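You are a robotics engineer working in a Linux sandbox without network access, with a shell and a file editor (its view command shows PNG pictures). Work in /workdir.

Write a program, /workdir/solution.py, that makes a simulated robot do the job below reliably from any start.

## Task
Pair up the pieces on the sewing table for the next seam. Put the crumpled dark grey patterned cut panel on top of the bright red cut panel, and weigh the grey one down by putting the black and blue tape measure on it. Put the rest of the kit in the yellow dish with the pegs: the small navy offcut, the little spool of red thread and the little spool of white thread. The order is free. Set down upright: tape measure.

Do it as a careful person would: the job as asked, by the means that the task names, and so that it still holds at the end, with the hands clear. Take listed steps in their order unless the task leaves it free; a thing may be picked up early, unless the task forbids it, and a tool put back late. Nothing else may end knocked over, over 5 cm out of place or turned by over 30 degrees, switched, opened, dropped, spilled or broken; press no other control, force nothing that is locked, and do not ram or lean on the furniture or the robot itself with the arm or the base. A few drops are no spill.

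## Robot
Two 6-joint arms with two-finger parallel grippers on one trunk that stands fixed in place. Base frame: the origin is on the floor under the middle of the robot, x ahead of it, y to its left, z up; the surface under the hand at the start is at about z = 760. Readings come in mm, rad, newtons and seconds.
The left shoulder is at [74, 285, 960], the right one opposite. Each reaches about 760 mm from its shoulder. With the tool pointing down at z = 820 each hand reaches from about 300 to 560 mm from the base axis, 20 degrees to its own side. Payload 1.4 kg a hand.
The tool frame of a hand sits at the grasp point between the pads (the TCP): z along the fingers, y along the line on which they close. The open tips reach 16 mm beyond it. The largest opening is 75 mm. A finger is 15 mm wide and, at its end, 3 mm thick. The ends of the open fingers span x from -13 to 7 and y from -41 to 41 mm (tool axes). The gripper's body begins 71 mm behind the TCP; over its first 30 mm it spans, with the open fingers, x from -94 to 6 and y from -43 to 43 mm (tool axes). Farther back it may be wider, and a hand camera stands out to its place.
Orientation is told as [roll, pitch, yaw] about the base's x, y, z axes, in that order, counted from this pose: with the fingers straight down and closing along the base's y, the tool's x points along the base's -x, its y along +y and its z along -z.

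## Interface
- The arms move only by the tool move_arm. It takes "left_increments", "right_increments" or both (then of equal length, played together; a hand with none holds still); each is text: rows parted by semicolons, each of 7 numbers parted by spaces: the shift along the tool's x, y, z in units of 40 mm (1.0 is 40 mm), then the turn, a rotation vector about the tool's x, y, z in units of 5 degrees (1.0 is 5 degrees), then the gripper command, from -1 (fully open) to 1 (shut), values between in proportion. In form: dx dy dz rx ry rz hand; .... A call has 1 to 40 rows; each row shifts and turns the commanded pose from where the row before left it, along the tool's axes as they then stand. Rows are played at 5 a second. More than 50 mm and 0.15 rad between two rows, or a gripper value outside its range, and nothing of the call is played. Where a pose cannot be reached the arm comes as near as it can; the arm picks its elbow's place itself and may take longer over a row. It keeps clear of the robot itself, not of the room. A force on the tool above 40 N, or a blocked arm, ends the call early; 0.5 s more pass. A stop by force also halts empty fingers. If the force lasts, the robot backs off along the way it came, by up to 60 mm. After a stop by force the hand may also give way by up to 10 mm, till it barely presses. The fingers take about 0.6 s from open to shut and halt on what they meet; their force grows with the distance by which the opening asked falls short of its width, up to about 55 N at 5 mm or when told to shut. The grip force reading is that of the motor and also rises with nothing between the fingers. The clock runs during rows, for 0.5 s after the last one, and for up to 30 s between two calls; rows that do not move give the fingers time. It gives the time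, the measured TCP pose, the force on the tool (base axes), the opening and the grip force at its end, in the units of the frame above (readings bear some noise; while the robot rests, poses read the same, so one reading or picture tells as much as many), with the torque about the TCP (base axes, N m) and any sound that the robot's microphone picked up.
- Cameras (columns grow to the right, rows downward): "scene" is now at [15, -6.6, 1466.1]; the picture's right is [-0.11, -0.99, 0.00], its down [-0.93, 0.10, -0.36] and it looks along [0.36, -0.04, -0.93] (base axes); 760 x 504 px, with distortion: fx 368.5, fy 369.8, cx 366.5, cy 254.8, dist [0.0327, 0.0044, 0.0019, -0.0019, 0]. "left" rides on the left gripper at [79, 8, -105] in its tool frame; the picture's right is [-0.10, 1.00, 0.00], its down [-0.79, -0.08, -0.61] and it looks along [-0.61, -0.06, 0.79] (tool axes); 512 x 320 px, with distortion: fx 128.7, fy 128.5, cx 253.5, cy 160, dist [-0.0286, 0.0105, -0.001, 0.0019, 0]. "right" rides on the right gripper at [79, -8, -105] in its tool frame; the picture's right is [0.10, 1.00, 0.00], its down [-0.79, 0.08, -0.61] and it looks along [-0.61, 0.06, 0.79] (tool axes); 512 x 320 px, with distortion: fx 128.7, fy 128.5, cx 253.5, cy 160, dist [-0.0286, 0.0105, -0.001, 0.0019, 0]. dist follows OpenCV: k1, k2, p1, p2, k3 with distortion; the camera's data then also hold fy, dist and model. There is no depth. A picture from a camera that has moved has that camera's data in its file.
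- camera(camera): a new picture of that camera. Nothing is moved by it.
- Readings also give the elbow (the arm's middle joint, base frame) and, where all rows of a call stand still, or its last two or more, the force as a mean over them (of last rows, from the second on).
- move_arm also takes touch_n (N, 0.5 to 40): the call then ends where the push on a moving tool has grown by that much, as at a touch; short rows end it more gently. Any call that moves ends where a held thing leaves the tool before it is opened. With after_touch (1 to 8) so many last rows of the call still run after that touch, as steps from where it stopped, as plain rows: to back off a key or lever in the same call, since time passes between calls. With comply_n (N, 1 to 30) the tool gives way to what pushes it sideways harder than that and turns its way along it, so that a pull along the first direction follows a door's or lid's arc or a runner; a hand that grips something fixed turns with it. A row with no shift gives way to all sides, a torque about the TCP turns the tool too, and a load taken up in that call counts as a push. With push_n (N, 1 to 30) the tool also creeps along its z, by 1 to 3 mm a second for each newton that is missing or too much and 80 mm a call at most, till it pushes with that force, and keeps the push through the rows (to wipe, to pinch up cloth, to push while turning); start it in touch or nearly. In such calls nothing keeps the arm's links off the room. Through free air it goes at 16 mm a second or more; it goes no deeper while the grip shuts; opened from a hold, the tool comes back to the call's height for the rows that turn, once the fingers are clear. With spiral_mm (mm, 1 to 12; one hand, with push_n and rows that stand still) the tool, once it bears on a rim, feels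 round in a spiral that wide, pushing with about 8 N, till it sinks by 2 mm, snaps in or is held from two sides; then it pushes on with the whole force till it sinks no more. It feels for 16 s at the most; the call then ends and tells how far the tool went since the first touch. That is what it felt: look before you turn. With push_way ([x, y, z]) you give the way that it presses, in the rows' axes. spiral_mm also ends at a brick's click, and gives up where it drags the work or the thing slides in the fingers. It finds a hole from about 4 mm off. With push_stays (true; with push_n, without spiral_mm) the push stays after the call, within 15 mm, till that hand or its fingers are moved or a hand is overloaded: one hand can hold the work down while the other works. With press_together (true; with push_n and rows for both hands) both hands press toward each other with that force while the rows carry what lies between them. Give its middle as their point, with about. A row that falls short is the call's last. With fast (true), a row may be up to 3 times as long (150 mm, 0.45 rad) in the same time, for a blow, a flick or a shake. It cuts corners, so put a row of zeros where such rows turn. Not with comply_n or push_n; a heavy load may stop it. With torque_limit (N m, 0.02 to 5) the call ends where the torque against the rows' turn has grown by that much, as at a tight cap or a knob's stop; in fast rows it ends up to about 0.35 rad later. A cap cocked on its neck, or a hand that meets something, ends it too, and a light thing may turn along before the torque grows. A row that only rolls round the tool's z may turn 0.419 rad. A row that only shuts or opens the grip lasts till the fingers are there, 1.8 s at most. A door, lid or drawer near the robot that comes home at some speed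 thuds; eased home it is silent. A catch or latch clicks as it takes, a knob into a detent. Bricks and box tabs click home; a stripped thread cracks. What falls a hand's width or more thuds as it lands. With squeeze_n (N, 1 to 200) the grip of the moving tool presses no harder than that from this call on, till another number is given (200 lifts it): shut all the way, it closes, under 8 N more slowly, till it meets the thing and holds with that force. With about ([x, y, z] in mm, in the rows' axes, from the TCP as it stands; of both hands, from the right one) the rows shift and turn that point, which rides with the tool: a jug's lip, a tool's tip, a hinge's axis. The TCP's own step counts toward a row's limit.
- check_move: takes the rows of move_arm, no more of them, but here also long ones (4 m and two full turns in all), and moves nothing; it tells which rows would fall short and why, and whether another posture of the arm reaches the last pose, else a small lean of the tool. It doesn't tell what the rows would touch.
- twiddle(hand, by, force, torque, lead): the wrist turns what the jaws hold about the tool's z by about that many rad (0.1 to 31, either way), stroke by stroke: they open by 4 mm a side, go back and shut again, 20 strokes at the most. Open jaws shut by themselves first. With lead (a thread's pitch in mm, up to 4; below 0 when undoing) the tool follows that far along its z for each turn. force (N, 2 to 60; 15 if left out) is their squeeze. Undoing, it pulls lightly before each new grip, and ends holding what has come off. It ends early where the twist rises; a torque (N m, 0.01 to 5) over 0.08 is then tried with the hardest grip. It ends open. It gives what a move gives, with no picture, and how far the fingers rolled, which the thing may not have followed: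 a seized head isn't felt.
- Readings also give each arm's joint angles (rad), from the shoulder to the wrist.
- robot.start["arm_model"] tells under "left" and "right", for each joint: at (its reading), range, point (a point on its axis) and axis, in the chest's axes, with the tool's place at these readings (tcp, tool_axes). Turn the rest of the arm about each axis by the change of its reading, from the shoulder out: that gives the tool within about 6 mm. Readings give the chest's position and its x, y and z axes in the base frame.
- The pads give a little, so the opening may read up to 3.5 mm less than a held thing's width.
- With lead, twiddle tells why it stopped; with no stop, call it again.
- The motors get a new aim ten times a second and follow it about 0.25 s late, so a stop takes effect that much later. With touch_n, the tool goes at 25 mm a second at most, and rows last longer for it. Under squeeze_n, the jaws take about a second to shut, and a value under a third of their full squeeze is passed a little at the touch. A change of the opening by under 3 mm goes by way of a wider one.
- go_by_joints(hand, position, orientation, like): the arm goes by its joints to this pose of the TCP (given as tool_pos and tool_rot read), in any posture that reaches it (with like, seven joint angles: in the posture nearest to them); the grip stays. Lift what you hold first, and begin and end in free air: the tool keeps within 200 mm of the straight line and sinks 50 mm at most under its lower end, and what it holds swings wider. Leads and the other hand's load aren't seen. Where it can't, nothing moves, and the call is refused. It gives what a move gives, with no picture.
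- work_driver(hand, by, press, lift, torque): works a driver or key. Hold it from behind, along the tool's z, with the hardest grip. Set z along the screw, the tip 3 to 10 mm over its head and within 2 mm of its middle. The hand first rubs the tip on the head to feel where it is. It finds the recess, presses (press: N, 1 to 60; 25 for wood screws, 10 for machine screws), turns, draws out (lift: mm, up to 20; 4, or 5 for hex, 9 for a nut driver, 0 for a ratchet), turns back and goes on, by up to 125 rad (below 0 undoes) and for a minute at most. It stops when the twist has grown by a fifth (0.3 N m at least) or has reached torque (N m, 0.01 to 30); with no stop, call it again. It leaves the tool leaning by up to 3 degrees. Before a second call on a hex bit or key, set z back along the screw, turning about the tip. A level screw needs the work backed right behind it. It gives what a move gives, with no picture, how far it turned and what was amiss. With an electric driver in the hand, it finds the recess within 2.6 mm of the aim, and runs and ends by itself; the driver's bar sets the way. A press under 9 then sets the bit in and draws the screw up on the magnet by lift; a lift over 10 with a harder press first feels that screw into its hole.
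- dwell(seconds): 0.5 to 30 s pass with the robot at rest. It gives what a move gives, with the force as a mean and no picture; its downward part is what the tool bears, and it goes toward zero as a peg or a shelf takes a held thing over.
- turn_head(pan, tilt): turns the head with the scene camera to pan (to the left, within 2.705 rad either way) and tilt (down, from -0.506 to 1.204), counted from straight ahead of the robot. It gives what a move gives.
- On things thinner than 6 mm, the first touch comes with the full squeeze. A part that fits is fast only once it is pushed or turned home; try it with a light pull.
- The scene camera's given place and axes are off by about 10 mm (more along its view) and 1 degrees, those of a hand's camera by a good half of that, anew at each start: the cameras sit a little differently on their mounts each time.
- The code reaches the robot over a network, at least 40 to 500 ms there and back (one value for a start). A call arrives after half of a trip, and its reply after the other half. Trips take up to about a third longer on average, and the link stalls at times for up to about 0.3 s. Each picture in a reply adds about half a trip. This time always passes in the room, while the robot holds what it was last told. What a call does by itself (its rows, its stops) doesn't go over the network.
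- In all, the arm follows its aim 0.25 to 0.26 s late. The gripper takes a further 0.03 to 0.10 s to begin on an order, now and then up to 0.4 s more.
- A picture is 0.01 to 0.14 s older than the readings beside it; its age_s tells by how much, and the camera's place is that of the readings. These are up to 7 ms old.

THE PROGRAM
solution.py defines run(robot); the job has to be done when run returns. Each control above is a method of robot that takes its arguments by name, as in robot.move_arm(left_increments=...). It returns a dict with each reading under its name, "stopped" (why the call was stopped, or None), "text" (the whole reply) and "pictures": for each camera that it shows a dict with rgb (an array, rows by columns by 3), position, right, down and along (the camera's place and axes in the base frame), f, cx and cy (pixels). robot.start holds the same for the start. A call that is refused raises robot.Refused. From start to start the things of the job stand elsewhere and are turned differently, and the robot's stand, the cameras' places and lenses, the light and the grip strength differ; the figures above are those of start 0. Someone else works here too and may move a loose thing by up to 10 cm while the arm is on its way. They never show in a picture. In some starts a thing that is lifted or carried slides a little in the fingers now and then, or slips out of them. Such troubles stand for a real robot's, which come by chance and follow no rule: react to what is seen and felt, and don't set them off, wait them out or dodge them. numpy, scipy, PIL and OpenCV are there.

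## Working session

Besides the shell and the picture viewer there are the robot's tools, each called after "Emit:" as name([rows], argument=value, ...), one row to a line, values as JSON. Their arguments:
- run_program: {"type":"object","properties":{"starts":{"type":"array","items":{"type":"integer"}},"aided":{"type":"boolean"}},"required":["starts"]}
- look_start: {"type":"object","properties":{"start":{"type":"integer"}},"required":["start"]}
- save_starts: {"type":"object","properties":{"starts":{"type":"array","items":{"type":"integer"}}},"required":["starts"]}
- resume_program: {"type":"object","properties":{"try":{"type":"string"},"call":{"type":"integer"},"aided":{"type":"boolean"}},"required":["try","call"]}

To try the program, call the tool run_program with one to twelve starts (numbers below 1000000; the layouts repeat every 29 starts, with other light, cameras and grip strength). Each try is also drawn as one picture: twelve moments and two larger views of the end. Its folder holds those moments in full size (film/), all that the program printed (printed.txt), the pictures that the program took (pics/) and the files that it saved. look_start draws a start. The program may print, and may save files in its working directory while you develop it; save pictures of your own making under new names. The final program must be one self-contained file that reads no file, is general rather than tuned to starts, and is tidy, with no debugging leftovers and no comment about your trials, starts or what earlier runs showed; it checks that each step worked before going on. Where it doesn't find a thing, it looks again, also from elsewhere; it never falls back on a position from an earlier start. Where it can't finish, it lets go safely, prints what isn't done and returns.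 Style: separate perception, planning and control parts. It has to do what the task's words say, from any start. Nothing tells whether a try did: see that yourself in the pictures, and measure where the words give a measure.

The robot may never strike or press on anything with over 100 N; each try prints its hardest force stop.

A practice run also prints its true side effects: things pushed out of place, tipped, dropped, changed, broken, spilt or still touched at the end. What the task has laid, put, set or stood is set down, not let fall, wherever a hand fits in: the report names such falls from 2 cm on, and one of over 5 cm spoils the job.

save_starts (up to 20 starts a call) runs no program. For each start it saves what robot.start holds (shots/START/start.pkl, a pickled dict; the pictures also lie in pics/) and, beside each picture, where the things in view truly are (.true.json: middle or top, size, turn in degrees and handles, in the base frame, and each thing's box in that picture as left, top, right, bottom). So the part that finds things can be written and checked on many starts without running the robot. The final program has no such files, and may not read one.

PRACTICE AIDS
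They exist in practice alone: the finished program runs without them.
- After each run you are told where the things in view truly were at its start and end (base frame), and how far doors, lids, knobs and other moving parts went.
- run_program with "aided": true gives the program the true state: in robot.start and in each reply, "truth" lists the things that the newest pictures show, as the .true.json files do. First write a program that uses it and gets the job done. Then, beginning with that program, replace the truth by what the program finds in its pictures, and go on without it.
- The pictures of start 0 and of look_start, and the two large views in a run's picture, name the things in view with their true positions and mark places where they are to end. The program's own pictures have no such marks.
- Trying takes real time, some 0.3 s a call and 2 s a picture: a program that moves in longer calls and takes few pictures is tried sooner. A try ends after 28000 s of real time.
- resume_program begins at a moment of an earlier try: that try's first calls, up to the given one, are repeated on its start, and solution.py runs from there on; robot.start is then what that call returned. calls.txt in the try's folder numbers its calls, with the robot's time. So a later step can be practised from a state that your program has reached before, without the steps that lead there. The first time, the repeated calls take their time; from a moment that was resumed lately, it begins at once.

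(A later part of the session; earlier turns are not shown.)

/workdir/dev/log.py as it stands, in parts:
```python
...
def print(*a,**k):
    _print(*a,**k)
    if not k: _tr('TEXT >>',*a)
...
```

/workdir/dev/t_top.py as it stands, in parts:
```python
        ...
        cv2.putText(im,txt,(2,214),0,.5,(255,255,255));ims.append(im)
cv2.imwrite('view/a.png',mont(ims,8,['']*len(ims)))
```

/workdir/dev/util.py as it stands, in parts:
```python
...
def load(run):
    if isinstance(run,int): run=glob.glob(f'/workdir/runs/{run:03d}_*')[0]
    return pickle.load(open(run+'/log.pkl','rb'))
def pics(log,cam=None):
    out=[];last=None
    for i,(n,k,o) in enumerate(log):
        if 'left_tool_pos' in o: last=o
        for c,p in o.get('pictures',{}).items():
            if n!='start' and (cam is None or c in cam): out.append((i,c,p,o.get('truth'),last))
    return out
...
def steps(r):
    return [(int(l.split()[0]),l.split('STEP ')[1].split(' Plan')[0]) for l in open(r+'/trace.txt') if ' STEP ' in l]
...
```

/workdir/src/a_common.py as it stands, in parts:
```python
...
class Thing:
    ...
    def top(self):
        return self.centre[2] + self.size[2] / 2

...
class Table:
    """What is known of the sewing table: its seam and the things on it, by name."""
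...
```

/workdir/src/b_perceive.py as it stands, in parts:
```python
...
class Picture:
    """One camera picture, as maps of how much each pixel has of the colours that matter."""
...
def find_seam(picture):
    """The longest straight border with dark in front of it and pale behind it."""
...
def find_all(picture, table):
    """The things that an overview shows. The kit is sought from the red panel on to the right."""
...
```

Emit:
run_program(starts=[127,131,134,135,136,139,140,142,143,144], aided=true)

```text
start 127: the program ran to its end; ended at 222 s after 118 calls; force stops 0; side effects: none; picture: runs/017_start127/film.png
truly, at the start (base frame, mm): grey cut panel middle [582.0, 231.0, 769.0], its own corners [[505.0, 282.0, 760.0], [500.0, 180.0, 760.0], [653.0, 184.0, 760.0], [665.0, 265.0, 761.0]], 59% lying open; red cut panel middle [332.0, 130.0, 770.0], its own corners [[247.0, 183.0, 760.0], [263.0, 7.0, 760.0], [423.0, 79.0, 761.0], [416.0, 212.0, 760.0]], 55% lying open; tape measure middle [337.0, -188.0, 793.0], turned 171.0 degrees; navy offcut middle [290.0, -93.0, 762.0], its own corners [[252.0, -64.0, 760.0], [258.0, -123.0, 762.0], [327.0, -123.0, 760.0], [321.0, -65.0, 767.0]], 100% lying open; peg dish middle [335.0, -312.0, 772.0], turned -90.0 degrees; thread spool middle [495.0, -252.0, 781.0], turned 170.0 degrees; thread spool middle [436.0, -364.0, 781.0], turned 11.0 degrees; clothes peg middle [309.0, -312.0, 769.0], turned -90.0 degrees; clothes peg middle [335.0, -312.0, 769.0], turned -90.0 degrees; clothes peg middle [361.0, -312.0, 769.0], turned -90.0 degrees; left needle tension knob middle [608.0, -353.0, 1031.0], turned to 90.0 degrees (shut 0.0, open 180.0); middle needle tension knob middle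 [608.0, -375.0, 979.0], turned to 90.0 degrees (shut 0.0, open 180.0); phone middle [605.0, -174.0, 818.0], turned 90.0 degrees; right needle tension knob middle [614.0, -395.0, 936.0], turned to 90.0 degrees (shut 0.0, open 180.0); oil filler lid middle [686.0, -235.0, 1058.0], turned to -0.0 degrees (shut 0.0, open 110.0); looper cover door middle [626.0, -296.0, 812.0], turned to -0.0 degrees (shut 0.0, open 80.0)
truly, at the end (base frame, mm): grey cut panel middle [337.0, 166.0, 772.0], its own corners [[273.0, 205.0, 773.0], [297.0, 150.0, 806.0], [405.0, 112.0, 774.0], [405.0, 156.0, 783.0]], 36% lying open; red cut panel middle [330.0, 138.0, 766.0], its own corners [[247.0, 181.0, 760.0], [253.0, 20.0, 761.0], [423.0, 73.0, 761.0], [417.0, 215.0, 760.0]], 57% lying open; tape measure middle [355.0, 154.0, 797.0], turned -119.0 degrees; navy offcut middle [334.0, -335.0, 773.0], its own corners [[366.0, -300.0, 774.0], [307.0, -301.0, 774.0], [301.0, -368.0, 764.0], [361.0, -368.0, 766.0]], 98% lying open; peg dish middle [335.0, -312.0, 772.0], turned -90.0 degrees; thread spool middle [323.0, -295.0, 796.0], turned -142.0 degrees; thread spool middle [344.0, -339.0, 796.0], turned -5.0 degrees; motor switch middle [205.0, -632.0, 670.0], turned to -0.0 degrees (shut 0.0, open 44.0); lamp switch middle [205.0, -688.0, 680.0], turned to 44.0 degrees (shut 0.0, open 44.0); clothes peg middle [309.0, -312.0, 769.0], turned -90.0 degrees; clothes peg middle [336.0, -312.0, 769.0], turned -90.0 degrees; clothes peg middle [361.0, -312.0, 769.0], turned -90.0 degrees
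truly, parts that move: left needle tension knob turns from 0 (shut) to 180 (open) degrees: 90 at the start, 90 to 90 on the way, 90 at the end; middle needle tension knob turns from 0 (shut) to 180 (open) degrees: 90 at the start, 90 to 90 on the way, 90 at the end; right needle tension knob turns from 0 (shut) to 180 (open) degrees: 90 at the start, 90 to 90 on the way, 90 at the end; oil filler lid turns from 0 (shut) to 110 (open) degrees: -0 at the start, -0 to -0 on the way, -0 at the end; looper cover door turns from 0 (shut) to 80 (open) degrees: -0 at the start, -0 to -0 on the way, -0 at the end; looper tension knob turns from 0 (shut) to 180 (open) degrees: 90 at the start, 90 to 90 on the way, 90 at the end; motor switch turns from 0 (shut) to 44 (open) degrees: -0 at the start, -0 to -0 on the way, -0 at the end; lamp switch turns from 0 (shut) to 44 (open) degrees: 44 at the start, 44 to 44 on the way, 44 at the end
real 563

start 131: the program ran to its end; ended at 225 s after 119 calls; force stops 0; side effects: none; picture: runs/017_start131/film.png
truly, at the start (base frame, mm): grey cut panel middle [532.0, 231.0, 769.0], its own corners [[455.0, 282.0, 760.0], [450.0, 180.0, 760.0], [603.0, 184.0, 760.0], [615.0, 265.0, 761.0]], 59% lying open; red cut panel middle [282.0, 130.0, 770.0], its own corners [[197.0, 183.0, 760.0], [213.0, 7.0, 760.0], [373.0, 79.0, 761.0], [366.0, 212.0, 760.0]], 55% lying open; tape measure middle [419.0, -131.0, 793.0], turned -105.0 degrees; navy offcut middle [240.0, -93.0, 762.0], its own corners [[202.0, -64.0, 760.0], [208.0, -123.0, 762.0], [277.0, -123.0, 760.0], [271.0, -65.0, 767.0]], 100% lying open; peg dish middle [285.0, -331.0, 772.0], turned -90.0 degrees; thread spool middle [317.0, -195.0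, 781.0], turned -66.0 degrees; thread spool middle [425.0, -417.0, 781.0], turned -132.0 degrees; clothes peg middle [311.0, -331.0, 769.0], turned -90.0 degrees; clothes peg middle [285.0, -331.0, 769.0], turned -90.0 degrees; clothes peg middle [259.0, -331.0, 769.0], turned -90.0 degrees; left needle tension knob middle [558.0, -353.0, 1031.0], turned to 90.0 degrees (shut 0.0, open 180.0); middle needle tension knob middle [558.0, -375.0, 979.0], turned to 90.0 degrees (shut 0.0, open 180.0); right needle tension knob middle [564.0, -395.0, 936.0], turned to 90.0 degrees (shut 0.0, open 180.0); spreader tension knob middle [563.0, -408.0, 889.0], turned to 90.0 degrees (shut 0.0, open 180.0); phone middle [555.0, -174.0, 818.0], turned 90.0 degrees; oil filler lid middle [636.0, -235.0, 1058.0], turned to -0.0 degrees (shut 0.0, open 110.0)
truly, at the end (base frame, mm): grey cut panel middle [292.0, 152.0, 772.0], its own corners [[278.0, 227.0, 771.0], [240.0, 206.0, 782.0], [264.0, 88.0, 782.0], [319.0, 91.0, 772.0]], 34% lying open; red cut panel middle [285.0, 142.0, 766.0], its own corners [[195.0, 182.0, 760.0], [227.0, 23.0, 761.0], [384.0, 96.0, 760.0], [367.0, 204.0, 760.0]], 53% lying open; tape measure middle [285.0, 155.0, 797.0], turned -103.0 degrees; navy offcut middle [281.0, -346.0, 774.0], its own corners [[315.0, -313.0, 774.0], [256.0, -310.0, 776.0], [247.0, -378.0, 770.0], [306.0, -382.0, 776.0]], 100% lying open; peg dish middle [285.0, -331.0, 772.0], turned -90.0 degrees; thread spool middle [277.0, -303.0, 796.0], turned -167.0 degrees; thread spool middle [296.0, -351.0, 796.0], turned -176.0 degrees; clothes peg middle [259.0, -331.0, 769.0], turned -90.0 degrees; motor switch middle [155.0, -632.0, 670.0], turned to -0.0 degrees (shut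 0.0, open 44.0); clothes peg middle [285.0, -331.0, 769.0], turned -90.0 degrees; lamp switch middle [155.0, -688.0, 680.0], turned to 44.0 degrees (shut 0.0, open 44.0); clothes peg middle [311.0, -331.0, 769.0], turned -90.0 degrees
truly, parts that move: left needle tension knob turns from 0 (shut) to 180 (open) degrees: 90 at the start, 90 to 90 on the way, 90 at the end; middle needle tension knob turns from 0 (shut) to 180 (open) degrees: 90 at the start, 90 to 90 on the way, 90 at the end; right needle tension knob turns from 0 (shut) to 180 (open) degrees: 90 at the start, 90 to 90 on the way, 90 at the end; spreader tension knob turns from 0 (shut) to 180 (open) degrees: 90 at the start, 90 to 90 on the way, 90 at the end; oil filler lid turns from 0 (shut) to 110 (open) degrees: -0 at the start, -0 to -0 on the way, -0 at the end; looper cover door turns from 0 (shut) to 80 (open) degrees: -0 at the start, -0 to -0 on the way, -0 at the end; foot pressure knob turns from 0 (shut) to 180 (open) degrees: 90 at the start, 90 to 90 on the way, 90 at the end; needle bar slides from 0 (shut) to 18 (open) mm: 0 at the start, 0 to 0 on the way, 0 at the end
real 562

start 134: the program ran to its end; ended at 231 s after 121 calls; force stops 0; side effects: none; picture: runs/017_start134/film.png
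truly, at the start (base frame, mm): grey cut panel middle [582.0, 181.0, 769.0], its own corners [[505.0, 232.0, 760.0], [500.0, 130.0, 760.0], [653.0, 134.0, 760.0], [665.0, 215.0, 761.0]], 59% lying open; red cut panel middle [332.0, 80.0, 770.0], its own corners [[247.0, 133.0, 760.0], [263.0, -43.0, 760.0], [423.0, 29.0, 761.0], [416.0, 162.0, 760.0]], 55% lying open; tape measure middle [385.0, -205.0, 793.0], turned 63.0 degrees; navy offcut middle [290.0, -143.0, 762.0], its own corners [[252.0, -114.0, 760.0], [258.0, -173.0, 762.0], [327.0, -173.0, 760.0], [321.0, -115.0, 767.0]], 100% lying open; peg dish middle [335.0, -337.0, 772.0], turned -90.0 degrees; thread spool middle [458.0, -324.0, 781.0], turned -64.0 degrees; thread spool middle [483.0, -436.0, 781.0], turned 105.0 degrees; clothes peg middle [309.0, -337.0, 769.0], turned -90.0 degrees; clothes peg middle [335.0, -337.0, 769.0], turned -90.0 degrees; clothes peg middle [361.0, -337.0, 769.0], turned -90.0 degrees; left needle tension knob middle [608.0, -403.0, 1031.0], turned to 90.0 degrees (shut 0.0, open 180.0); middle needle tension knob middle [608.0, -425.0, 979.0], turned to 90.0 degrees (shut 0.0, open 180.0); phone middle [605.0, -224.0, 818.0], turned 90.0 degrees; right needle tension knob middle [614.0, -445.0, 936.0], turned to 90.0 degrees (shut 0.0, open 180.0); spreader tension knob middle [613.0, -458.0, 889.0], turned to 90.0 degrees (shut 0.0, open 180.0); oil filler lid middle [686.0, -285.0, 1058.0], turned to -0.0 degrees (shut 0.0, open 110.0)
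truly, at the end (base frame, mm): grey cut panel middle [324.0, 88.0, 773.0], its own corners [[320.0, 169.0, 786.0], [232.0, 106.0, 779.0], [327.0, -4.0, 768.0], [397.0, 84.0, 765.0]], 61% lying open; red cut panel middle [331.0, 83.0, 767.0], its own corners [[246.0, 132.0, 760.0], [260.0, -42.0, 764.0], [428.0, 17.0, 760.0], [416.0, 162.0, 760.0]], 57% lying open; tape measure middle [327.0, 77.0, 796.0], turned 58.0 degrees; navy offcut middle [328.0, -350.0, 774.0], its own corners [[368.0, -323.0, 774.0], [310.0, -310.0, 775.0], [290.0, -376.0, 770.0], [347.0, -390.0, 771.0]], 100% lying open; peg dish middle [335.0, -337.0, 772.0], turned -90.0 degrees; thread spool middle [324.0, -285.0, 788.0], turned -104.0 degrees; thread spool middle [353.0, -355.0, 796.0], turned 111.0 degrees; clothes peg middle [309.0, -337.0, 769.0], turned -90.0 degrees; motor switch middle [205.0, -682.0, 670.0], turned to -0.0 degrees (shut 0.0, open 44.0); clothes peg middle [335.0, -337.0, 769.0], turned -90.0 degrees; lamp switch middle [205.0, -738.0, 680.0], turned to 44.0 degrees (shut 0.0, open 44.0); clothes peg middle [361.0, -337.0, 769.0], turned -90.0 degrees
truly, parts that move: left needle tension knob turns from 0 (shut) to 180 (open) degrees: 90 at the start, 90 to 90 on the way, 90 at the end; middle needle tension knob turns from 0 (shut) to 180 (open) degrees: 90 at the start, 90 to 90 on the way, 90 at the end; right needle tension knob turns from 0 (shut) to 180 (open) degrees: 90 at the start, 90 to 90 on the way, 90 at the end; spreader tension knob turns from 0 (shut) to 180 (open) degrees: 90 at the start, 90 to 90 on the way, 90 at the end; oil filler lid turns from 0 (shut) to 110 (open) degrees: -0 at the start, -0 to -0 on the way, -0 at the end; looper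 cover door turns from 0 (shut) to 80 (open) degrees: -0 at the start, -0 to -0 on the way, -0 at the end; foot pressure knob turns from 0 (shut) to 180 (open) degrees: 90 at the start, 90 to 90 on the way, 90 at the end; needle bar slides from 0 (shut) to 18 (open) mm: 0 at the start, 0 to 0 on the way, 0 at the end
real 585

start 135: the program ran to its end; ended at 219 s after 119 calls; force stops 0; side effects: none; picture: runs/017_start135/film.png
truly, at the start (base frame, mm): grey cut panel middle [582.0, 131.0, 769.0], its own corners [[505.0, 182.0, 760.0], [500.0, 80.0, 760.0], [653.0, 84.0, 760.0], [665.0, 165.0, 761.0]], 59% lying open; red cut panel middle [332.0, 30.0, 770.0], its own corners [[247.0, 83.0, 760.0], [263.0, -93.0, 760.0], [423.0, -21.0, 761.0], [416.0, 112.0, 760.0]], 55% lying open; tape measure middle [414.0, -168.0, 793.0], turned 75.0 degrees; navy offcut middle [290.0, -193.0, 762.0], its own corners [[252.0, -164.0, 760.0], [258.0, -223.0, 762.0], [327.0, -223.0, 760.0], [321.0, -165.0, 767.0]], 100% lying open; peg dish middle [335.0, -367.0, 772.0], turned -90.0 degrees; thread spool middle [475.0, -425.0, 781.0], turned -98.0 degrees; thread spool middle [460.0, -478.0, 781.0], turned -172.0 degrees; clothes peg middle [335.0, -367.0, 769.0], turned -90.0 degrees; clothes peg middle [309.0, -367.0, 769.0], turned -90.0 degrees; clothes peg middle [361.0, -367.0, 769.0], turned -90.0 degrees; left needle tension knob middle [608.0, -453.0, 1031.0], turned to 90.0 degrees (shut 0.0, open 180.0); middle needle tension knob middle [608.0, -475.0, 979.0], turned to 90.0 degrees (shut 0.0, open 180.0); right needle tension knob middle [614.0, -495.0, 936.0], turned to 90.0 degrees (shut 0.0, open 180.0); spreader tension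 knob middle [613.0, -508.0, 889.0], turned to 90.0 degrees (shut 0.0, open 180.0); looper tension knob middle [604.0, -515.0, 851.0], turned to 90.0 degrees (shut 0.0, open 180.0); phone middle [605.0, -274.0, 818.0], turned 90.0 degrees
truly, at the end (base frame, mm): grey cut panel middle [309.0, 47.0, 773.0], its own corners [[287.0, 124.0, 772.0], [238.0, 34.0, 790.0], [341.0, 13.0, 764.0], [385.0, 9.0, 788.0]], 44% lying open; red cut panel middle [329.0, 36.0, 767.0], its own corners [[246.0, 72.0, 760.0], [260.0, -86.0, 761.0], [427.0, -26.0, 760.0], [417.0, 111.0, 760.0]], 56% lying open; tape measure middle [311.0, 55.0, 797.0], turned 59.0 degrees; navy offcut middle [335.0, -377.0, 774.0], its own corners [[365.0, -341.0, 774.0], [307.0, -344.0, 774.0], [304.0, -410.0, 768.0], [364.0, -410.0, 774.0]], 100% lying open; peg dish middle [335.0, -367.0, 772.0], turned -90.0 degrees; thread spool middle [318.0, -334.0, 796.0], turned 161.0 degrees; thread spool middle [349.0, -390.0, 796.0], turned 176.0 degrees; clothes peg middle [309.0, -367.0, 769.0], turned -90.0 degrees; clothes peg middle [362.0, -366.0, 769.0], turned -90.0 degrees; motor switch middle [205.0, -732.0, 670.0], turned to -0.0 degrees (shut 0.0, open 44.0); lamp switch middle [205.0, -788.0, 680.0], turned to 44.0 degrees (shut 0.0, open 44.0)
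truly, parts that move: left needle tension knob turns from 0 (shut) to 180 (open) degrees: 90 at the start, 90 to 90 on the way, 90 at the end; middle needle tension knob turns from 0 (shut) to 180 (open) degrees: 90 at the start, 90 to 90 on the way, 90 at the end; right needle tension knob turns from 0 (shut) to 180 (open) degrees: 90 at the start, 90 to 90 on the way, 90 at the end; spreader tension knob turns from 0 (shut) to 180 (open) degrees: 90 at the start, 90 to 90 on the way, 90 at the end; looper tension knob turns from 0 (shut) to 180 (open) degrees: 90 at the start, 90 to 90 on the way, 90 at the end; motor switch turns from 0 (shut) to 44 (open) degrees: -0 at the start, -0 to -0 on the way, -0 at the end; lamp switch turns from 0 (shut) to 44 (open) degrees: 44 at the start, 44 to 44 on the way, 44 at the end; needle bar slides from 0 (shut) to 18 (open) mm: 0 at the start, 0 to 0 on the way, 0 at the end
real 554

start 136: the program ran to its end; ended at 239 s after 121 calls; force stops 0; side effects: none; picture: runs/017_start136/film.png
truly, at the start (base frame, mm): grey cut panel middle [632.0, 181.0, 769.0], its own corners [[555.0, 232.0, 760.0], [550.0, 130.0, 760.0], [703.0, 134.0, 760.0], [715.0, 215.0, 761.0]], 59% lying open; red cut panel middle [382.0, 80.0, 770.0], its own corners [[297.0, 133.0, 760.0], [313.0, -43.0, 760.0], [473.0, 29.0, 761.0], [466.0, 162.0, 760.0]], 55% lying open; tape measure middle [493.0, -183.0, 793.0], turned 33.0 degrees; navy offcut middle [340.0, -143.0, 762.0], its own corners [[302.0, -114.0, 760.0], [308.0, -173.0, 762.0], [377.0, -173.0, 760.0], [371.0, -115.0, 767.0]], 100% lying open; peg dish middle [385.0, -310.0, 772.0], turned -90.0 degrees; thread spool middle [535.0, -384.0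, 781.0], turned -30.0 degrees; thread spool middle [458.0, -429.0, 781.0], turned 48.0 degrees; clothes peg middle [359.0, -310.0, 769.0], turned -90.0 degrees; clothes peg middle [385.0, -310.0, 769.0], turned -90.0 degrees; clothes peg middle [411.0, -310.0, 769.0], turned -90.0 degrees; phone middle [655.0, -224.0, 818.0], turned 90.0 degrees; left needle tension knob middle [658.0, -403.0, 1031.0], turned to 90.0 degrees (shut 0.0, open 180.0); folded steel cover middle [643.0, -328.0, 764.0], turned -90.0 degrees; right needle tension knob middle [664.0, -445.0, 936.0], turned to 90.0 degrees (shut 0.0, open 180.0); looper cover door middle [676.0, -346.0, 812.0], turned to -0.0 degrees (shut 0.0, open 80.0); spreader tension knob middle [663.0, -458.0, 889.0], turned to 90.0 degrees (shut 0.0, open 180.0)
truly, at the end (base frame, mm): grey cut panel middle [388.0, 102.0, 776.0], its own corners [[316.0, 136.0, 778.0], [330.0, 139.0, 780.0], [458.0, 95.0, 762.0], [468.0, 101.0, 765.0]], 33% lying open; red cut panel middle [383.0, 90.0, 766.0], its own corners [[296.0, 132.0, 760.0], [342.0, -37.0, 760.0], [472.0, 34.0, 764.0], [465.0, 164.0, 760.0]], 52% lying open; tape measure middle [424.0, 81.0, 797.0], turned 40.0 degrees; navy offcut middle [386.0, -327.0, 775.0], its own corners [[341.0, -315.0, 772.0], [368.0, -367.0, 773.0], [432.0, -339.0, 773.0], [404.0, -287.0, 776.0]], 100% lying open; peg dish middle [385.0, -310.0, 772.0], turned -90.0 degrees; thread spool middle [363.0, -291.0, 795.0], turned -15.0 degrees; thread spool middle [391.0, -334.0, 796.0], turned 41.0 degrees; motor switch middle [255.0, -682.0, 670.0], turned to -0.0 degrees (shut 0.0, open 44.0); clothes peg middle [359.0, -310.0, 769.0], turned -90.0 degrees; lamp switch middle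 [255.0, -738.0, 680.0], turned to 44.0 degrees (shut 0.0, open 44.0); clothes peg middle [385.0, -310.0, 769.0], turned -90.0 degrees; clothes peg middle [411.0, -310.0, 769.0], turned -90.0 degrees
truly, parts that move: left needle tension knob turns from 0 (shut) to 180 (open) degrees: 90 at the start, 90 to 90 on the way, 90 at the end; right needle tension knob turns from 0 (shut) to 180 (open) degrees: 90 at the start, 90 to 90 on the way, 90 at the end; looper cover door turns from 0 (shut) to 80 (open) degrees: -0 at the start, -0 to -0 on the way, -0 at the end; spreader tension knob turns from 0 (shut) to 180 (open) degrees: 90 at the start, 90 to 90 on the way, 90 at the end; oil filler lid turns from 0 (shut) to 110 (open) degrees: -0 at the start, -0 to -0 on the way, -0 at the end; looper tension knob turns from 0 (shut) to 180 (open) degrees: 90 at the start, 90 to 90 on the way, 90 at the end; needle bar slides from 0 (shut) to 18 (open) mm: 0 at the start, 0 to 0 on the way, 0 at the end; motor switch turns from 0 (shut) to 44 (open) degrees: -0 at the start, -0 to -0 on the way, -0 at the end
real 560

start 139: the program ran to its end; ended at 210 s after 118 calls; force stops 0; side effects: none; picture: runs/017_start139/film.png
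truly, at the start (base frame, mm): grey cut panel middle [532.0, 181.0, 769.0], its own corners [[455.0, 232.0, 760.0], [450.0, 130.0, 760.0], [603.0, 134.0, 760.0], [615.0, 215.0, 761.0]], 59% lying open; red cut panel middle [282.0, 80.0, 770.0], its own corners [[197.0, 133.0, 760.0], [213.0, -43.0, 760.0], [373.0, 29.0, 761.0], [366.0, 162.0, 760.0]], 55% lying open; tape measure middle [341.0, -249.0, 793.0], turned 136.0 degrees; navy offcut middle [240.0, -143.0, 762.0], its own corners [[202.0, -114.0, 760.0], [208.0, -173.0, 762.0], [277.0, -173.0, 760.0], [271.0, -115.0, 767.0]], 100% lying open; peg dish middle [285.0, -433.0, 772.0], turned -90.0 degrees; thread spool middle [440.0, -413.0, 781.0], turned -5.0 degrees; thread spool middle [318.0, -561.0, 781.0], turned 32.0 degrees; clothes peg middle [285.0, -433.0, 769.0], turned -90.0 degrees; clothes peg middle [259.0, -433.0, 769.0], turned -90.0 degrees; clothes peg middle [311.0, -433.0, 769.0], turned -90.0 degrees; middle needle tension knob middle [558.0, -425.0, 979.0], turned to 90.0 degrees (shut 0.0, open 180.0); left needle tension knob middle [558.0, -403.0, 1031.0], turned to 90.0 degrees (shut 0.0, open 180.0); right needle tension knob middle [564.0, -445.0, 936.0], turned to 90.0 degrees (shut 0.0, open 180.0); spreader tension knob middle [563.0, -458.0, 889.0], turned to 90.0 degrees (shut 0.0, open 180.0); looper tension knob middle [554.0, -465.0, 851.0], turned to 90.0 degrees (shut 0.0, open 180.0); looper cover door middle [576.0, -346.0, 812.0], turned to -0.0 degrees (shut 0.0, open 80.0)
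truly, at the end (base frame, mm): grey cut panel middle [279.0, 107.0, 772.0], its own corners [[267.0, 176.0, 765.0], [209.0, 128.0, 796.0], [306.0, 37.0, 773.0], [325.0, 55.0, 782.0]], 36% lying open; red cut panel middle [283.0, 82.0, 766.0], its own corners [[198.0, 116.0, 760.0], [213.0, -44.0, 760.0], [375.0, 28.0, 760.0], [369.0, 162.0, 760.0]], 59% lying open; tape measure middle [259.0, 113.0, 797.0], turned -106.0 degrees; navy offcut middle [292.0, -432.0, 778.0], its own corners [[314.0, -397.0, 774.0], [260.0, -420.0, 774.0], [266.0, -456.0, 771.0], [307.0, -414.0, 774.0]], 62% lying open; peg dish middle [285.0, -433.0, 772.0], turned -90.0 degrees; thread spool middle [270.0, -403.0, 795.0], turned -63.0 degrees; thread spool middle [297.0, -456.0, 795.0], turned 35.0 degrees; clothes peg middle [259.0, -433.0, 769.0], turned -90.0 degrees; clothes peg middle [284.0, -433.0, 769.0], turned -87.0 degrees; clothes peg middle [311.0, -433.0, 769.0], turned -90.0 degrees
truly, parts that move: middle needle tension knob turns from 0 (shut) to 180 (open) degrees: 90 at the start, 90 to 90 on the way, 90 at the end; left needle tension knob turns from 0 (shut) to 180 (open) degrees: 90 at the start, 90 to 90 on the way, 90 at the end; right needle tension knob turns from 0 (shut) to 180 (open) degrees: 90 at the start, 90 to 90 on the way, 90 at the end; spreader tension knob turns from 0 (shut) to 180 (open) degrees: 90 at the start, 90 to 90 on the way, 90 at the end; looper tension knob turns from 0 (shut) to 180 (open) degrees: 90 at the start, 90 to 90 on the way, 90 at the end; looper cover door turns from 0 (shut) to 80 (open) degrees: -0 at the start, -0 to -0 on the way, -0 at the end; lamp switch turns from 0 (shut) to 44 (open) degrees: 44 at the start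, 44 to 44 on the way, 44 at the end; needle bar slides from 0 (shut) to 18 (open) mm: 0 at the start, 0 to 0 on the way, 0 at the end
real 529

start 140: the program ran to its end; ended at 263 s after 122 calls; force stops 0; side effects: none; picture: runs/017_start140/film.png
truly, at the start (base frame, mm): grey cut panel middle [582.0, 181.0, 769.0], its own corners [[505.0, 232.0, 760.0], [500.0, 130.0, 760.0], [653.0, 134.0, 760.0], [665.0, 215.0, 761.0]], 59% lying open; red cut panel middle [332.0, 80.0, 770.0], its own corners [[247.0, 133.0, 760.0], [263.0, -43.0, 760.0], [423.0, 29.0, 761.0], [416.0, 162.0, 760.0]], 55% lying open; tape measure middle [330.0, -269.0, 793.0], turned -89.0 degrees; navy offcut middle [290.0, -143.0, 762.0], its own corners [[252.0, -114.0, 760.0], [258.0, -173.0, 762.0], [327.0, -173.0, 760.0], [321.0, -115.0, 767.0]], 100% lying open; peg dish middle [335.0, -407.0, 772.0], turned -90.0 degrees; thread spool middle [421.0, -408.0, 781.0], turned 71.0 degrees; thread spool middle [378.0, -558.0, 781.0], turned -113.0 degrees; clothes peg middle [309.0, -407.0, 769.0], turned -90.0 degrees; clothes peg middle [335.0, -407.0, 769.0], turned -90.0 degrees; clothes peg middle [361.0, -407.0, 769.0], turned -90.0 degrees; left needle tension knob middle [608.0, -403.0, 1031.0], turned to 90.0 degrees (shut 0.0, open 180.0); middle needle tension knob middle [608.0, -425.0, 979.0], turned to 90.0 degrees (shut 0.0, open 180.0); right needle tension knob middle [614.0, -445.0, 936.0], turned to 90.0 degrees (shut 0.0, open 180.0); spreader tension knob middle [613.0, -458.0, 889.0], turned to 90.0 degrees (shut 0.0, open 180.0); looper tension knob middle [604.0, -465.0, 851.0], turned to 90.0 degrees (shut 0.0, open 180.0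); phone middle [605.0, -224.0, 818.0], turned 90.0 degrees
truly, at the end (base frame, mm): grey cut panel middle [342.0, 87.0, 772.0], its own corners [[304.0, 162.0, 773.0], [276.0, 100.0, 762.0], [358.0, 16.0, 770.0], [422.0, 78.0, 766.0]], 42% lying open; red cut panel middle [331.0, 90.0, 768.0], its own corners [[247.0, 133.0, 760.0], [263.0, -23.0, 760.0], [426.0, 44.0, 760.0], [417.0, 162.0, 760.0]], 50% lying open; tape measure middle [349.0, 96.0, 798.0], turned -121.0 degrees; navy offcut middle [333.0, -420.0, 775.0], its own corners [[300.0, -386.0, 776.0], [297.0, -445.0, 777.0], [365.0, -453.0, 773.0], [367.0, -394.0, 776.0]], 100% lying open; peg dish middle [335.0, -407.0, 772.0], turned -90.0 degrees; thread spool middle [322.0, -387.0, 795.0], turned 72.0 degrees; thread spool middle [350.0, -428.0, 796.0], turned -103.0 degrees; clothes peg middle [309.0, -407.0, 769.0], turned -90.0 degrees; clothes peg middle [334.0, -408.0, 769.0], turned -91.0 degrees; clothes peg middle [361.0, -407.0, 769.0], turned -90.0 degrees; motor switch middle [205.0, -682.0, 670.0], turned to -0.0 degrees (shut 0.0, open 44.0); lamp switch middle [205.0, -738.0, 680.0], turned to 44.0 degrees (shut 0.0, open 44.0)
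truly, parts that move: left needle tension knob turns from 0 (shut) to 180 (open) degrees: 90 at the start, 90 to 90 on the way, 90 at the end; middle needle tension knob turns from 0 (shut) to 180 (open) degrees: 90 at the start, 90 to 90 on the way, 90 at the end; right needle tension knob turns from 0 (shut) to 180 (open) degrees: 90 at the start, 90 to 90 on the way, 90 at the end; spreader tension knob turns from 0 (shut) to 180 (open) degrees: 90 at the start, 90 to 90 on the way, 90 at the end; looper tension knob turns from 0 (shut) to 180 (open) degrees: 90 at the start, 90 to 90 on the way, 90 at the end; motor switch turns from 0 (shut) to 44 (open) degrees: -0 at the start, -0 to -0 on the way, -0 at the end; lamp switch turns from 0 (shut) to 44 (open) degrees: 44 at the start, 44 to 44 on the way, 44 at the end; looper cover door turns from 0 (shut) to 80 (open) degrees: -0 at the start, -0 to -0 on the way, -0 at the end
real 651

start 142: the program ran to its end; ended at 241 s after 119 calls; force stops 0; side effects: none; picture: runs/017_start142/film.png
truly, at the start (base frame, mm): grey cut panel middle [582.0, 181.0, 769.0], its own corners [[505.0, 232.0, 760.0], [500.0, 130.0, 760.0], [653.0, 134.0, 760.0], [665.0, 215.0, 761.0]], 59% lying open; red cut panel middle [332.0, 80.0, 770.0], its own corners [[247.0, 133.0, 760.0], [263.0, -43.0, 760.0], [423.0, 29.0, 761.0], [416.0, 162.0, 760.0]], 55% lying open; tape measure middle [377.0, -192.0, 793.0], turned -175.0 degrees; navy offcut middle [290.0, -143.0, 762.0], its own corners [[252.0, -114.0, 760.0], [258.0, -173.0, 762.0], [327.0, -173.0, 760.0], [321.0, -115.0, 767.0]], 100% lying open; peg dish middle [335.0, -323.0, 772.0], turned -90.0 degrees; thread spool middle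 [493.0, -261.0, 781.0], turned -66.0 degrees; thread spool middle [401.0, -492.0, 781.0], turned -52.0 degrees; clothes peg middle [309.0, -323.0, 769.0], turned -90.0 degrees; clothes peg middle [335.0, -323.0, 769.0], turned -90.0 degrees; clothes peg middle [361.0, -323.0, 769.0], turned -90.0 degrees; left needle tension knob middle [608.0, -403.0, 1031.0], turned to 90.0 degrees (shut 0.0, open 180.0); middle needle tension knob middle [608.0, -425.0, 979.0], turned to 90.0 degrees (shut 0.0, open 180.0); phone middle [605.0, -224.0, 818.0], turned 90.0 degrees; right needle tension knob middle [614.0, -445.0, 936.0], turned to 90.0 degrees (shut 0.0, open 180.0); oil filler lid middle [686.0, -285.0, 1058.0], turned to -0.0 degrees (shut 0.0, open 110.0); spreader tension knob middle [613.0, -458.0, 889.0], turned to 90.0 degrees (shut 0.0, open 180.0)
truly, at the end (base frame, mm): grey cut panel middle [328.0, 71.0, 771.0], its own corners [[322.0, 150.0, 781.0], [247.0, 105.0, 775.0], [336.0, -15.0, 769.0], [398.0, 36.0, 769.0]], 48% lying open; red cut panel middle [331.0, 86.0, 767.0], its own corners [[247.0, 132.0, 760.0], [262.0, -31.0, 761.0], [426.0, 38.0, 777.0], [416.0, 162.0, 760.0]], 54% lying open; tape measure middle [327.0, 56.0, 797.0], turned -114.0 degrees; navy offcut middle [331.0, -337.0, 774.0], its own corners [[364.0, -303.0, 772.0], [306.0, -302.0, 778.0], [298.0, -370.0, 771.0], [357.0, -370.0, 766.0]], 100% lying open; peg dish middle [335.0, -323.0, 772.0], turned -90.0 degrees; thread spool middle [344.0, -280.0, 778.0], turned -94.0 degrees; thread spool middle [325.0, -348.0, 796.0], turned -30.0 degrees; clothes peg middle [307.0, -322.0, 769.0], turned -87.0 degrees; motor switch middle [205.0, -682.0, 670.0], turned to -0.0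 degrees (shut 0.0, open 44.0); clothes peg middle [336.0, -323.0, 769.0], turned -91.0 degrees; clothes peg middle [365.0, -328.0, 769.0], turned -83.0 degrees
truly, parts that move: left needle tension knob turns from 0 (shut) to 180 (open) degrees: 90 at the start, 90 to 90 on the way, 90 at the end; middle needle tension knob turns from 0 (shut) to 180 (open) degrees: 90 at the start, 90 to 90 on the way, 90 at the end; right needle tension knob turns from 0 (shut) to 180 (open) degrees: 90 at the start, 90 to 90 on the way, 90 at the end; oil filler lid turns from 0 (shut) to 110 (open) degrees: -0 at the start, -0 to -0 on the way, -0 at the end; spreader tension knob turns from 0 (shut) to 180 (open) degrees: 90 at the start, 90 to 90 on the way, 90 at the end; looper cover door turns from 0 (shut) to 80 (open) degrees: -0 at the start, -0 to -0 on the way, -0 at the end; motor switch turns from 0 (shut) to 44 (open) degrees: -0 at the start, -0 to -0 on the way, -0 at the end; lamp switch turns from 0 (shut) to 44 (open) degrees: 44 at the start, 44 to 44 on the way, 44 at the end
real 575

start 143: the program ran to its end; ended at 237 s after 115 calls; force stops 0; side effects: none; picture: runs/017_start143/film.png
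truly, at the start (base frame, mm): grey cut panel middle [632.0, 181.0, 769.0], its own corners [[555.0, 232.0, 760.0], [550.0, 130.0, 760.0], [703.0, 134.0, 760.0], [715.0, 215.0, 761.0]], 59% lying open; red cut panel middle [382.0, 80.0, 770.0], its own corners [[297.0, 133.0, 760.0], [313.0, -43.0, 760.0], [473.0, 29.0, 761.0], [466.0, 162.0, 760.0]], 55% lying open; tape measure middle [399.0, -281.0, 793.0], turned 75.0 degrees; navy offcut middle [340.0, -143.0, 762.0], its own corners [[302.0, -114.0, 760.0], [308.0, -173.0, 762.0], [377.0, -173.0, 760.0], [371.0, -115.0, 767.0]], 100% lying open; peg dish middle [385.0, -413.0, 772.0], turned -90.0 degrees; thread spool middle [486.0, -259.0, 781.0], turned -157.0 degrees; thread spool middle [473.0, -404.0, 781.0], turned 39.0 degrees; clothes peg middle [359.0, -413.0, 769.0], turned -90.0 degrees; clothes peg middle [385.0, -413.0, 769.0], turned -90.0 degrees; clothes peg middle [411.0, -413.0, 769.0], turned -90.0 degrees; left needle tension knob middle [658.0, -403.0, 1031.0], turned to 90.0 degrees (shut 0.0, open 180.0); middle needle tension knob middle [658.0, -425.0, 979.0], turned to 90.0 degrees (shut 0.0, open 180.0); right needle tension knob middle [664.0, -445.0, 936.0], turned to 90.0 degrees (shut 0.0, open 180.0); phone middle [655.0, -224.0, 818.0], turned 90.0 degrees; spreader tension knob middle [663.0, -458.0, 889.0], turned to 90.0 degrees (shut 0.0, open 180.0); folded steel cover middle [643.0, -328.0, 764.0], turned -90.0 degrees
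truly, at the end (base frame, mm): grey cut panel middle [369.0, 84.0, 774.0], its own corners [[316.0, 149.0, 778.0], [292.0, 66.0, 788.0], [411.0, 30.0, 769.0], [454.0, 82.0, 778.0]], 50% lying open; red cut panel middle [378.0, 85.0, 767.0], its own corners [[297.0, 134.0, 760.0], [328.0, -50.0, 760.0], [477.0, 47.0, 760.0], [468.0, 157.0, 760.0]], 55% lying open; tape measure middle [362.0, 74.0, 796.0], turned 45.0 degrees; navy offcut middle [383.0, -410.0, 776.0], its own corners [[342.0, -389.0, 773.0], [356.0, -444.0, 774.0], [425.0, -433.0, 774.0], [409.0, -376.0, 774.0]], 100% lying open; peg dish middle [385.0, -413.0, 772.0], turned -90.0 degrees; thread spool middle [376.0, -443.0, 796.0], turned 170.0 degrees; thread spool middle [405.0, -389.0, 796.0], turned 40.0 degrees; clothes peg middle [359.0, -413.0, 769.0], turned -90.0 degrees; motor switch middle [255.0, -682.0, 670.0], turned to -0.0 degrees (shut 0.0, open 44.0); clothes peg middle [385.0, -413.0, 769.0], turned -90.0 degrees; lamp switch middle [255.0, -738.0, 680.0], turned to 44.0 degrees (shut 0.0, open 44.0); clothes peg middle [411.0, -413.0, 769.0], turned -90.0 degrees
truly, parts that move: left needle tension knob turns from 0 (shut) to 180 (open) degrees: 90 at the start, 90 to 90 on the way, 90 at the end; middle needle tension knob turns from 0 (shut) to 180 (open) degrees: 90 at the start, 90 to 90 on the way, 90 at the end; right needle tension knob turns from 0 (shut) to 180 (open) degrees: 90 at the start, 90 to 90 on the way, 90 at the end; spreader tension knob turns from 0 (shut) to 180 (open) degrees: 90 at the start, 90 to 90 on the way, 90 at the end; motor switch turns from 0 (shut) to 44 (open) degrees: -0 at the start, -0 to -0 on the way, -0 at the end; lamp switch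 turns from 0 (shut) to 44 (open) degrees: 44 at the start, 44 to 44 on the way, 44 at the end; looper cover door turns from 0 (shut) to 80 (open) degrees: -0 at the start, -0 to -0 on the way, -0 at the end; needle bar slides from 0 (shut) to 18 (open) mm: 0 at the start, 0 to 0 on the way, 0 at the end
real 567

start 144: the program ran to its end; ended at 222 s after 117 calls; force stops 0; side effects: none; picture: runs/017_start144/film.png
truly, at the start (base frame, mm): grey cut panel middle [532.0, 231.0, 769.0], its own corners [[455.0, 282.0, 760.0], [450.0, 180.0, 760.0], [603.0, 184.0, 760.0], [615.0, 265.0, 761.0]], 59% lying open; red cut panel middle [282.0, 130.0, 770.0], its own corners [[197.0, 183.0, 760.0], [213.0, 7.0, 760.0], [373.0, 79.0, 761.0], [366.0, 212.0, 760.0]], 55% lying open; tape measure middle [332.0, -103.0, 793.0], turned 65.0 degrees; navy offcut middle [240.0, -93.0, 762.0], its own corners [[202.0, -64.0, 760.0], [208.0, -123.0, 762.0], [277.0, -123.0, 760.0], [271.0, -65.0, 767.0]], 100% lying open; peg dish middle [285.0, -285.0, 772.0], turned -90.0 degrees; thread spool middle [425.0, -271.0, 781.0], turned -35.0 degrees; thread spool middle [369.0, -372.0, 781.0], turned 0.0 degrees; clothes peg middle [285.0, -285.0, 769.0], turned -90.0 degrees; clothes peg middle [259.0, -285.0, 769.0], turned -90.0 degrees; clothes peg middle [311.0, -285.0, 769.0], turned -90.0 degrees; left needle tension knob middle [558.0, -353.0, 1031.0], turned to 90.0 degrees (shut 0.0, open 180.0); middle needle tension knob middle [558.0, -375.0, 979.0], turned to 90.0 degrees (shut 0.0, open 180.0); phone middle [555.0, -174.0, 818.0], turned 90.0 degrees; oil filler lid middle [636.0, -235.0, 1058.0], turned to -0.0 degrees (shut 0.0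, open 110.0); right needle tension knob middle [564.0, -395.0, 936.0], turned to 90.0 degrees (shut 0.0, open 180.0); looper cover door middle [576.0, -296.0, 812.0], turned to -0.0 degrees (shut 0.0, open 80.0)
truly, at the end (base frame, mm): grey cut panel middle [278.0, 136.0, 774.0], its own corners [[282.0, 222.0, 769.0], [215.0, 171.0, 778.0], [259.0, 59.0, 769.0], [349.0, 93.0, 765.0]], 48% lying open; red cut panel middle [280.0, 135.0, 767.0], its own corners [[197.0, 182.0, 760.0], [205.0, 20.0, 761.0], [374.0, 74.0, 760.0], [366.0, 212.0, 760.0]], 56% lying open; tape measure middle [292.0, 100.0, 796.0], turned 59.0 degrees; navy offcut middle [278.0, -298.0, 774.0], its own corners [[316.0, -270.0, 774.0], [257.0, -260.0, 775.0], [241.0, -326.0, 769.0], [298.0, -336.0, 769.0]], 100% lying open; peg dish middle [285.0, -285.0, 772.0], turned -90.0 degrees; thread spool middle [272.0, -271.0, 796.0], turned 35.0 degrees; thread spool middle [297.0, -305.0, 796.0], turned -26.0 degrees; motor switch middle [155.0, -632.0, 670.0], turned to -0.0 degrees (shut 0.0, open 44.0); clothes peg middle [259.0, -285.0, 769.0], turned -90.0 degrees; clothes peg middle [285.0, -285.0, 769.0], turned -90.0 degrees; clothes peg middle [311.0, -285.0, 769.0], turned -90.0 degrees
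truly, parts that move: left needle tension knob turns from 0 (shut) to 180 (open) degrees: 90 at the start, 90 to 90 on the way, 90 at the end; middle needle tension knob turns from 0 (shut) to 180 (open) degrees: 90 at the start, 90 to 90 on the way, 90 at the end; oil filler lid turns from 0 (shut) to 110 (open) degrees: -0 at the start, -0 to -0 on the way, -0 at the end; right needle tension knob turns from 0 (shut) to 180 (open) degrees: 90 at the start, 90 to 90 on the way, 90 at the end; looper cover door turns from 0 (shut) to 80 (open) degrees: -0 at the start, -0 to -0 on the way, -0 at the end; foot pressure knob turns from 0 (shut) to 180 (open) degrees: 90 at the start, 90 to 90 on the way, 90 at the end; spreader tension knob turns from 0 (shut) to 180 (open) degrees: 90 at the start, 90 to 90 on the way, 90 at the end; lamp switch turns from 0 (shut) to 44 (open) degrees: 44 at the start, 44 to 44 on the way, 44 at the end
real 552
```

```bash
cd /workdir; cp -r src old/src_017
rm -f view/a.png; cat > dev/t_top2.py <<'E'
# head views: after the drape, after the tape, dish at the end
from dev.t2 import *
rows=[[],[],[]]
for r in sorted(glob.glob('runs/'+sys.argv[1])):
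    L=load(r);st=steps(r);V=pics(L,['scene']);i0=[s[0] for s in st if s[1]=='tape measure'][0]
    a=[v for v in V if v[0]<=i0][-1];b=V[-1];P=S.Picture(V[0][2]);F=S.find_all(P,S.Table(S.find_seam(P),{}))
    for row,v,c,h in zip(rows,(a,b,b),(F[S.RED].centre,F[S.RED].centre,F[S.DISH].centre),(125,125,85)):
        im=cv2.resize(top(v[2],782,(c[0]+h,c[0]-h),(c[1]+h,c[1]-h),1.),(190,190));cv2.putText(im,r[14:],(2,184),0,.5,(255,255,255));row.append(im)
cv2.imwrite('view/a.png',np.vstack([np.hstack(r) for r in rows]))
E
OMP_NUM_THREADS=1 python -m dev.t_top2 '017*'; cat > /tmp/x.py <<'E'
from dev.t2 import *
import re
num=lambda s:np.array(re.findall(r'-?\d+\.?\d*',s),float)
for r in sorted(glob.glob('runs/017*')):
    L=load(r);T=open(r+'/trace.txt').read().splitlines();st=steps(r);i0=[s[0] for s in st if s[1]=='tape measure'][0];i1=[s[0] for s in st if s[0]>i0][0]
    sv=[l for l in T if l.startswith('%d SURVEY'%i0)][0];g=num(sv.split('grey panel')[1].split(']')[0]);rel=num([l for l in T if l.startswith('%d STEP'%i0)][0].split('] [')[1])[:3]
    G0,G1,X=[np.array(tru(L[i][2]['truth'],n)[0]['centre']) for i,n in((i0,'grey cut panel'),(i1,'grey cut panel'),(i1,'tape measure'))]
    print(r[14:],'seen-true',(g-G0)[:2].round(),'aim-seen',(rel-g)[:2].round(),'tape-aim',(X-rel)[:2].round(),'greymove',(G1-G0)[:2],'end',(X-G1)[:2],end=' || ')
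    for i,(n,k,o) in enumerate(L):
        if n=='move_arm' and L[i-1][0]=='move_arm' and i>i1 and 22<L[i-1][2]['right_gripper_width']<29 and o['right_gripper_width']>35:
            t=L[i-1][2]['truth'];d=np.array(tru(t,'peg dish')[0]['centre']);f=lambda j:min(tru(L[j][2]['truth'],'thread spool'),key=lambda x:np.linalg.norm(x['centre']-np.array(o['right_tool_pos'])))
            print((f(i-1)['centre']-d)[:2],[f(j)['tilt'] for j in(i-1,i,i+1,i+2)],end=' ')
    print()
E
python /tmp/x.py
```

```text
127 seen-true [-1. -2.] aim-seen [16. -4.] tape-aim [6. 6.] greymove [ 3. 12.] end [ 18. -12.] || [-12.  17.] [1, 2, 2, 2] [ 13. -21.] [1, 0, 0, 0] 
131 seen-true [-11.   9.] aim-seen [0. 0.] tape-aim [10.  2.] greymove [6. 8.] end [-7.  3.] || [-9. 27.] [3, 2, 2, 2] [ 14. -17.] [2, 0, 0, 0] 
134 seen-true [-2. -9.] aim-seen [-0.  0.] tape-aim [3. 1.] greymove [-2.  3.] end [  3. -11.] || [-10.  30.] [1, 3, 50, 50] [ 16. -22.] [1, 0, 0, 0] 
135 seen-true [-4. -7.] aim-seen [-2. 11.] tape-aim [8. 8.] greymove [0. 4.] end [2. 8.] || [-18.  33.] [3, 3, 3, 3] [ 15. -20.] [2, 0, 0, 0] 
136 seen-true [15. -2.] aim-seen [23. -8.] tape-aim [ 2. -7.] greymove [4. 4.] end [ 36. -21.] || [-22.  19.] [1, 0, 0, 0] [  9. -21.] [1, 0, 0, 0] 
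139 seen-true [-14.   6.] aim-seen [-11.  12.] tape-aim [  8. -10.] greymove [3. 2.] end [-20.   6.] || [-13.  29.] [1, 0, 0, 0] [ 12. -23.] [2, 0, 0, 0] 
140 seen-true [-1. 14.] aim-seen [-0. -0.] tape-aim [11. -2.] greymove [3. 3.] end [7. 9.] || [-13.  20.] [1, 0, 0, 0] [ 16. -22.] [1, 3, 3, 3] 
142 seen-true [-18. -12.] aim-seen [-0. -0.] tape-aim [18.  0.] greymove [1. 3.] end [ -1. -15.] || [-20.  18.] [2, 15, 90, 90] [-11. -20.] [0, 0, 0, 0] 
143 seen-true [-10.  -7.] aim-seen [-0. -0.] tape-aim [ 3. -1.] greymove [0. 2.] end [ -7. -10.] || [ -9. -25.] [1, 4, 4, 4] [20. 21.] [1, 1, 1, 1] 
144 seen-true [-3. -5.] aim-seen [  7. -23.] tape-aim [10. -7.] greymove [0. 1.] end [ 14. -36.] || [-10.  13.] [4, 0, 0, 0] [ 13. -17.] [2, 0, 0, 0] 
```

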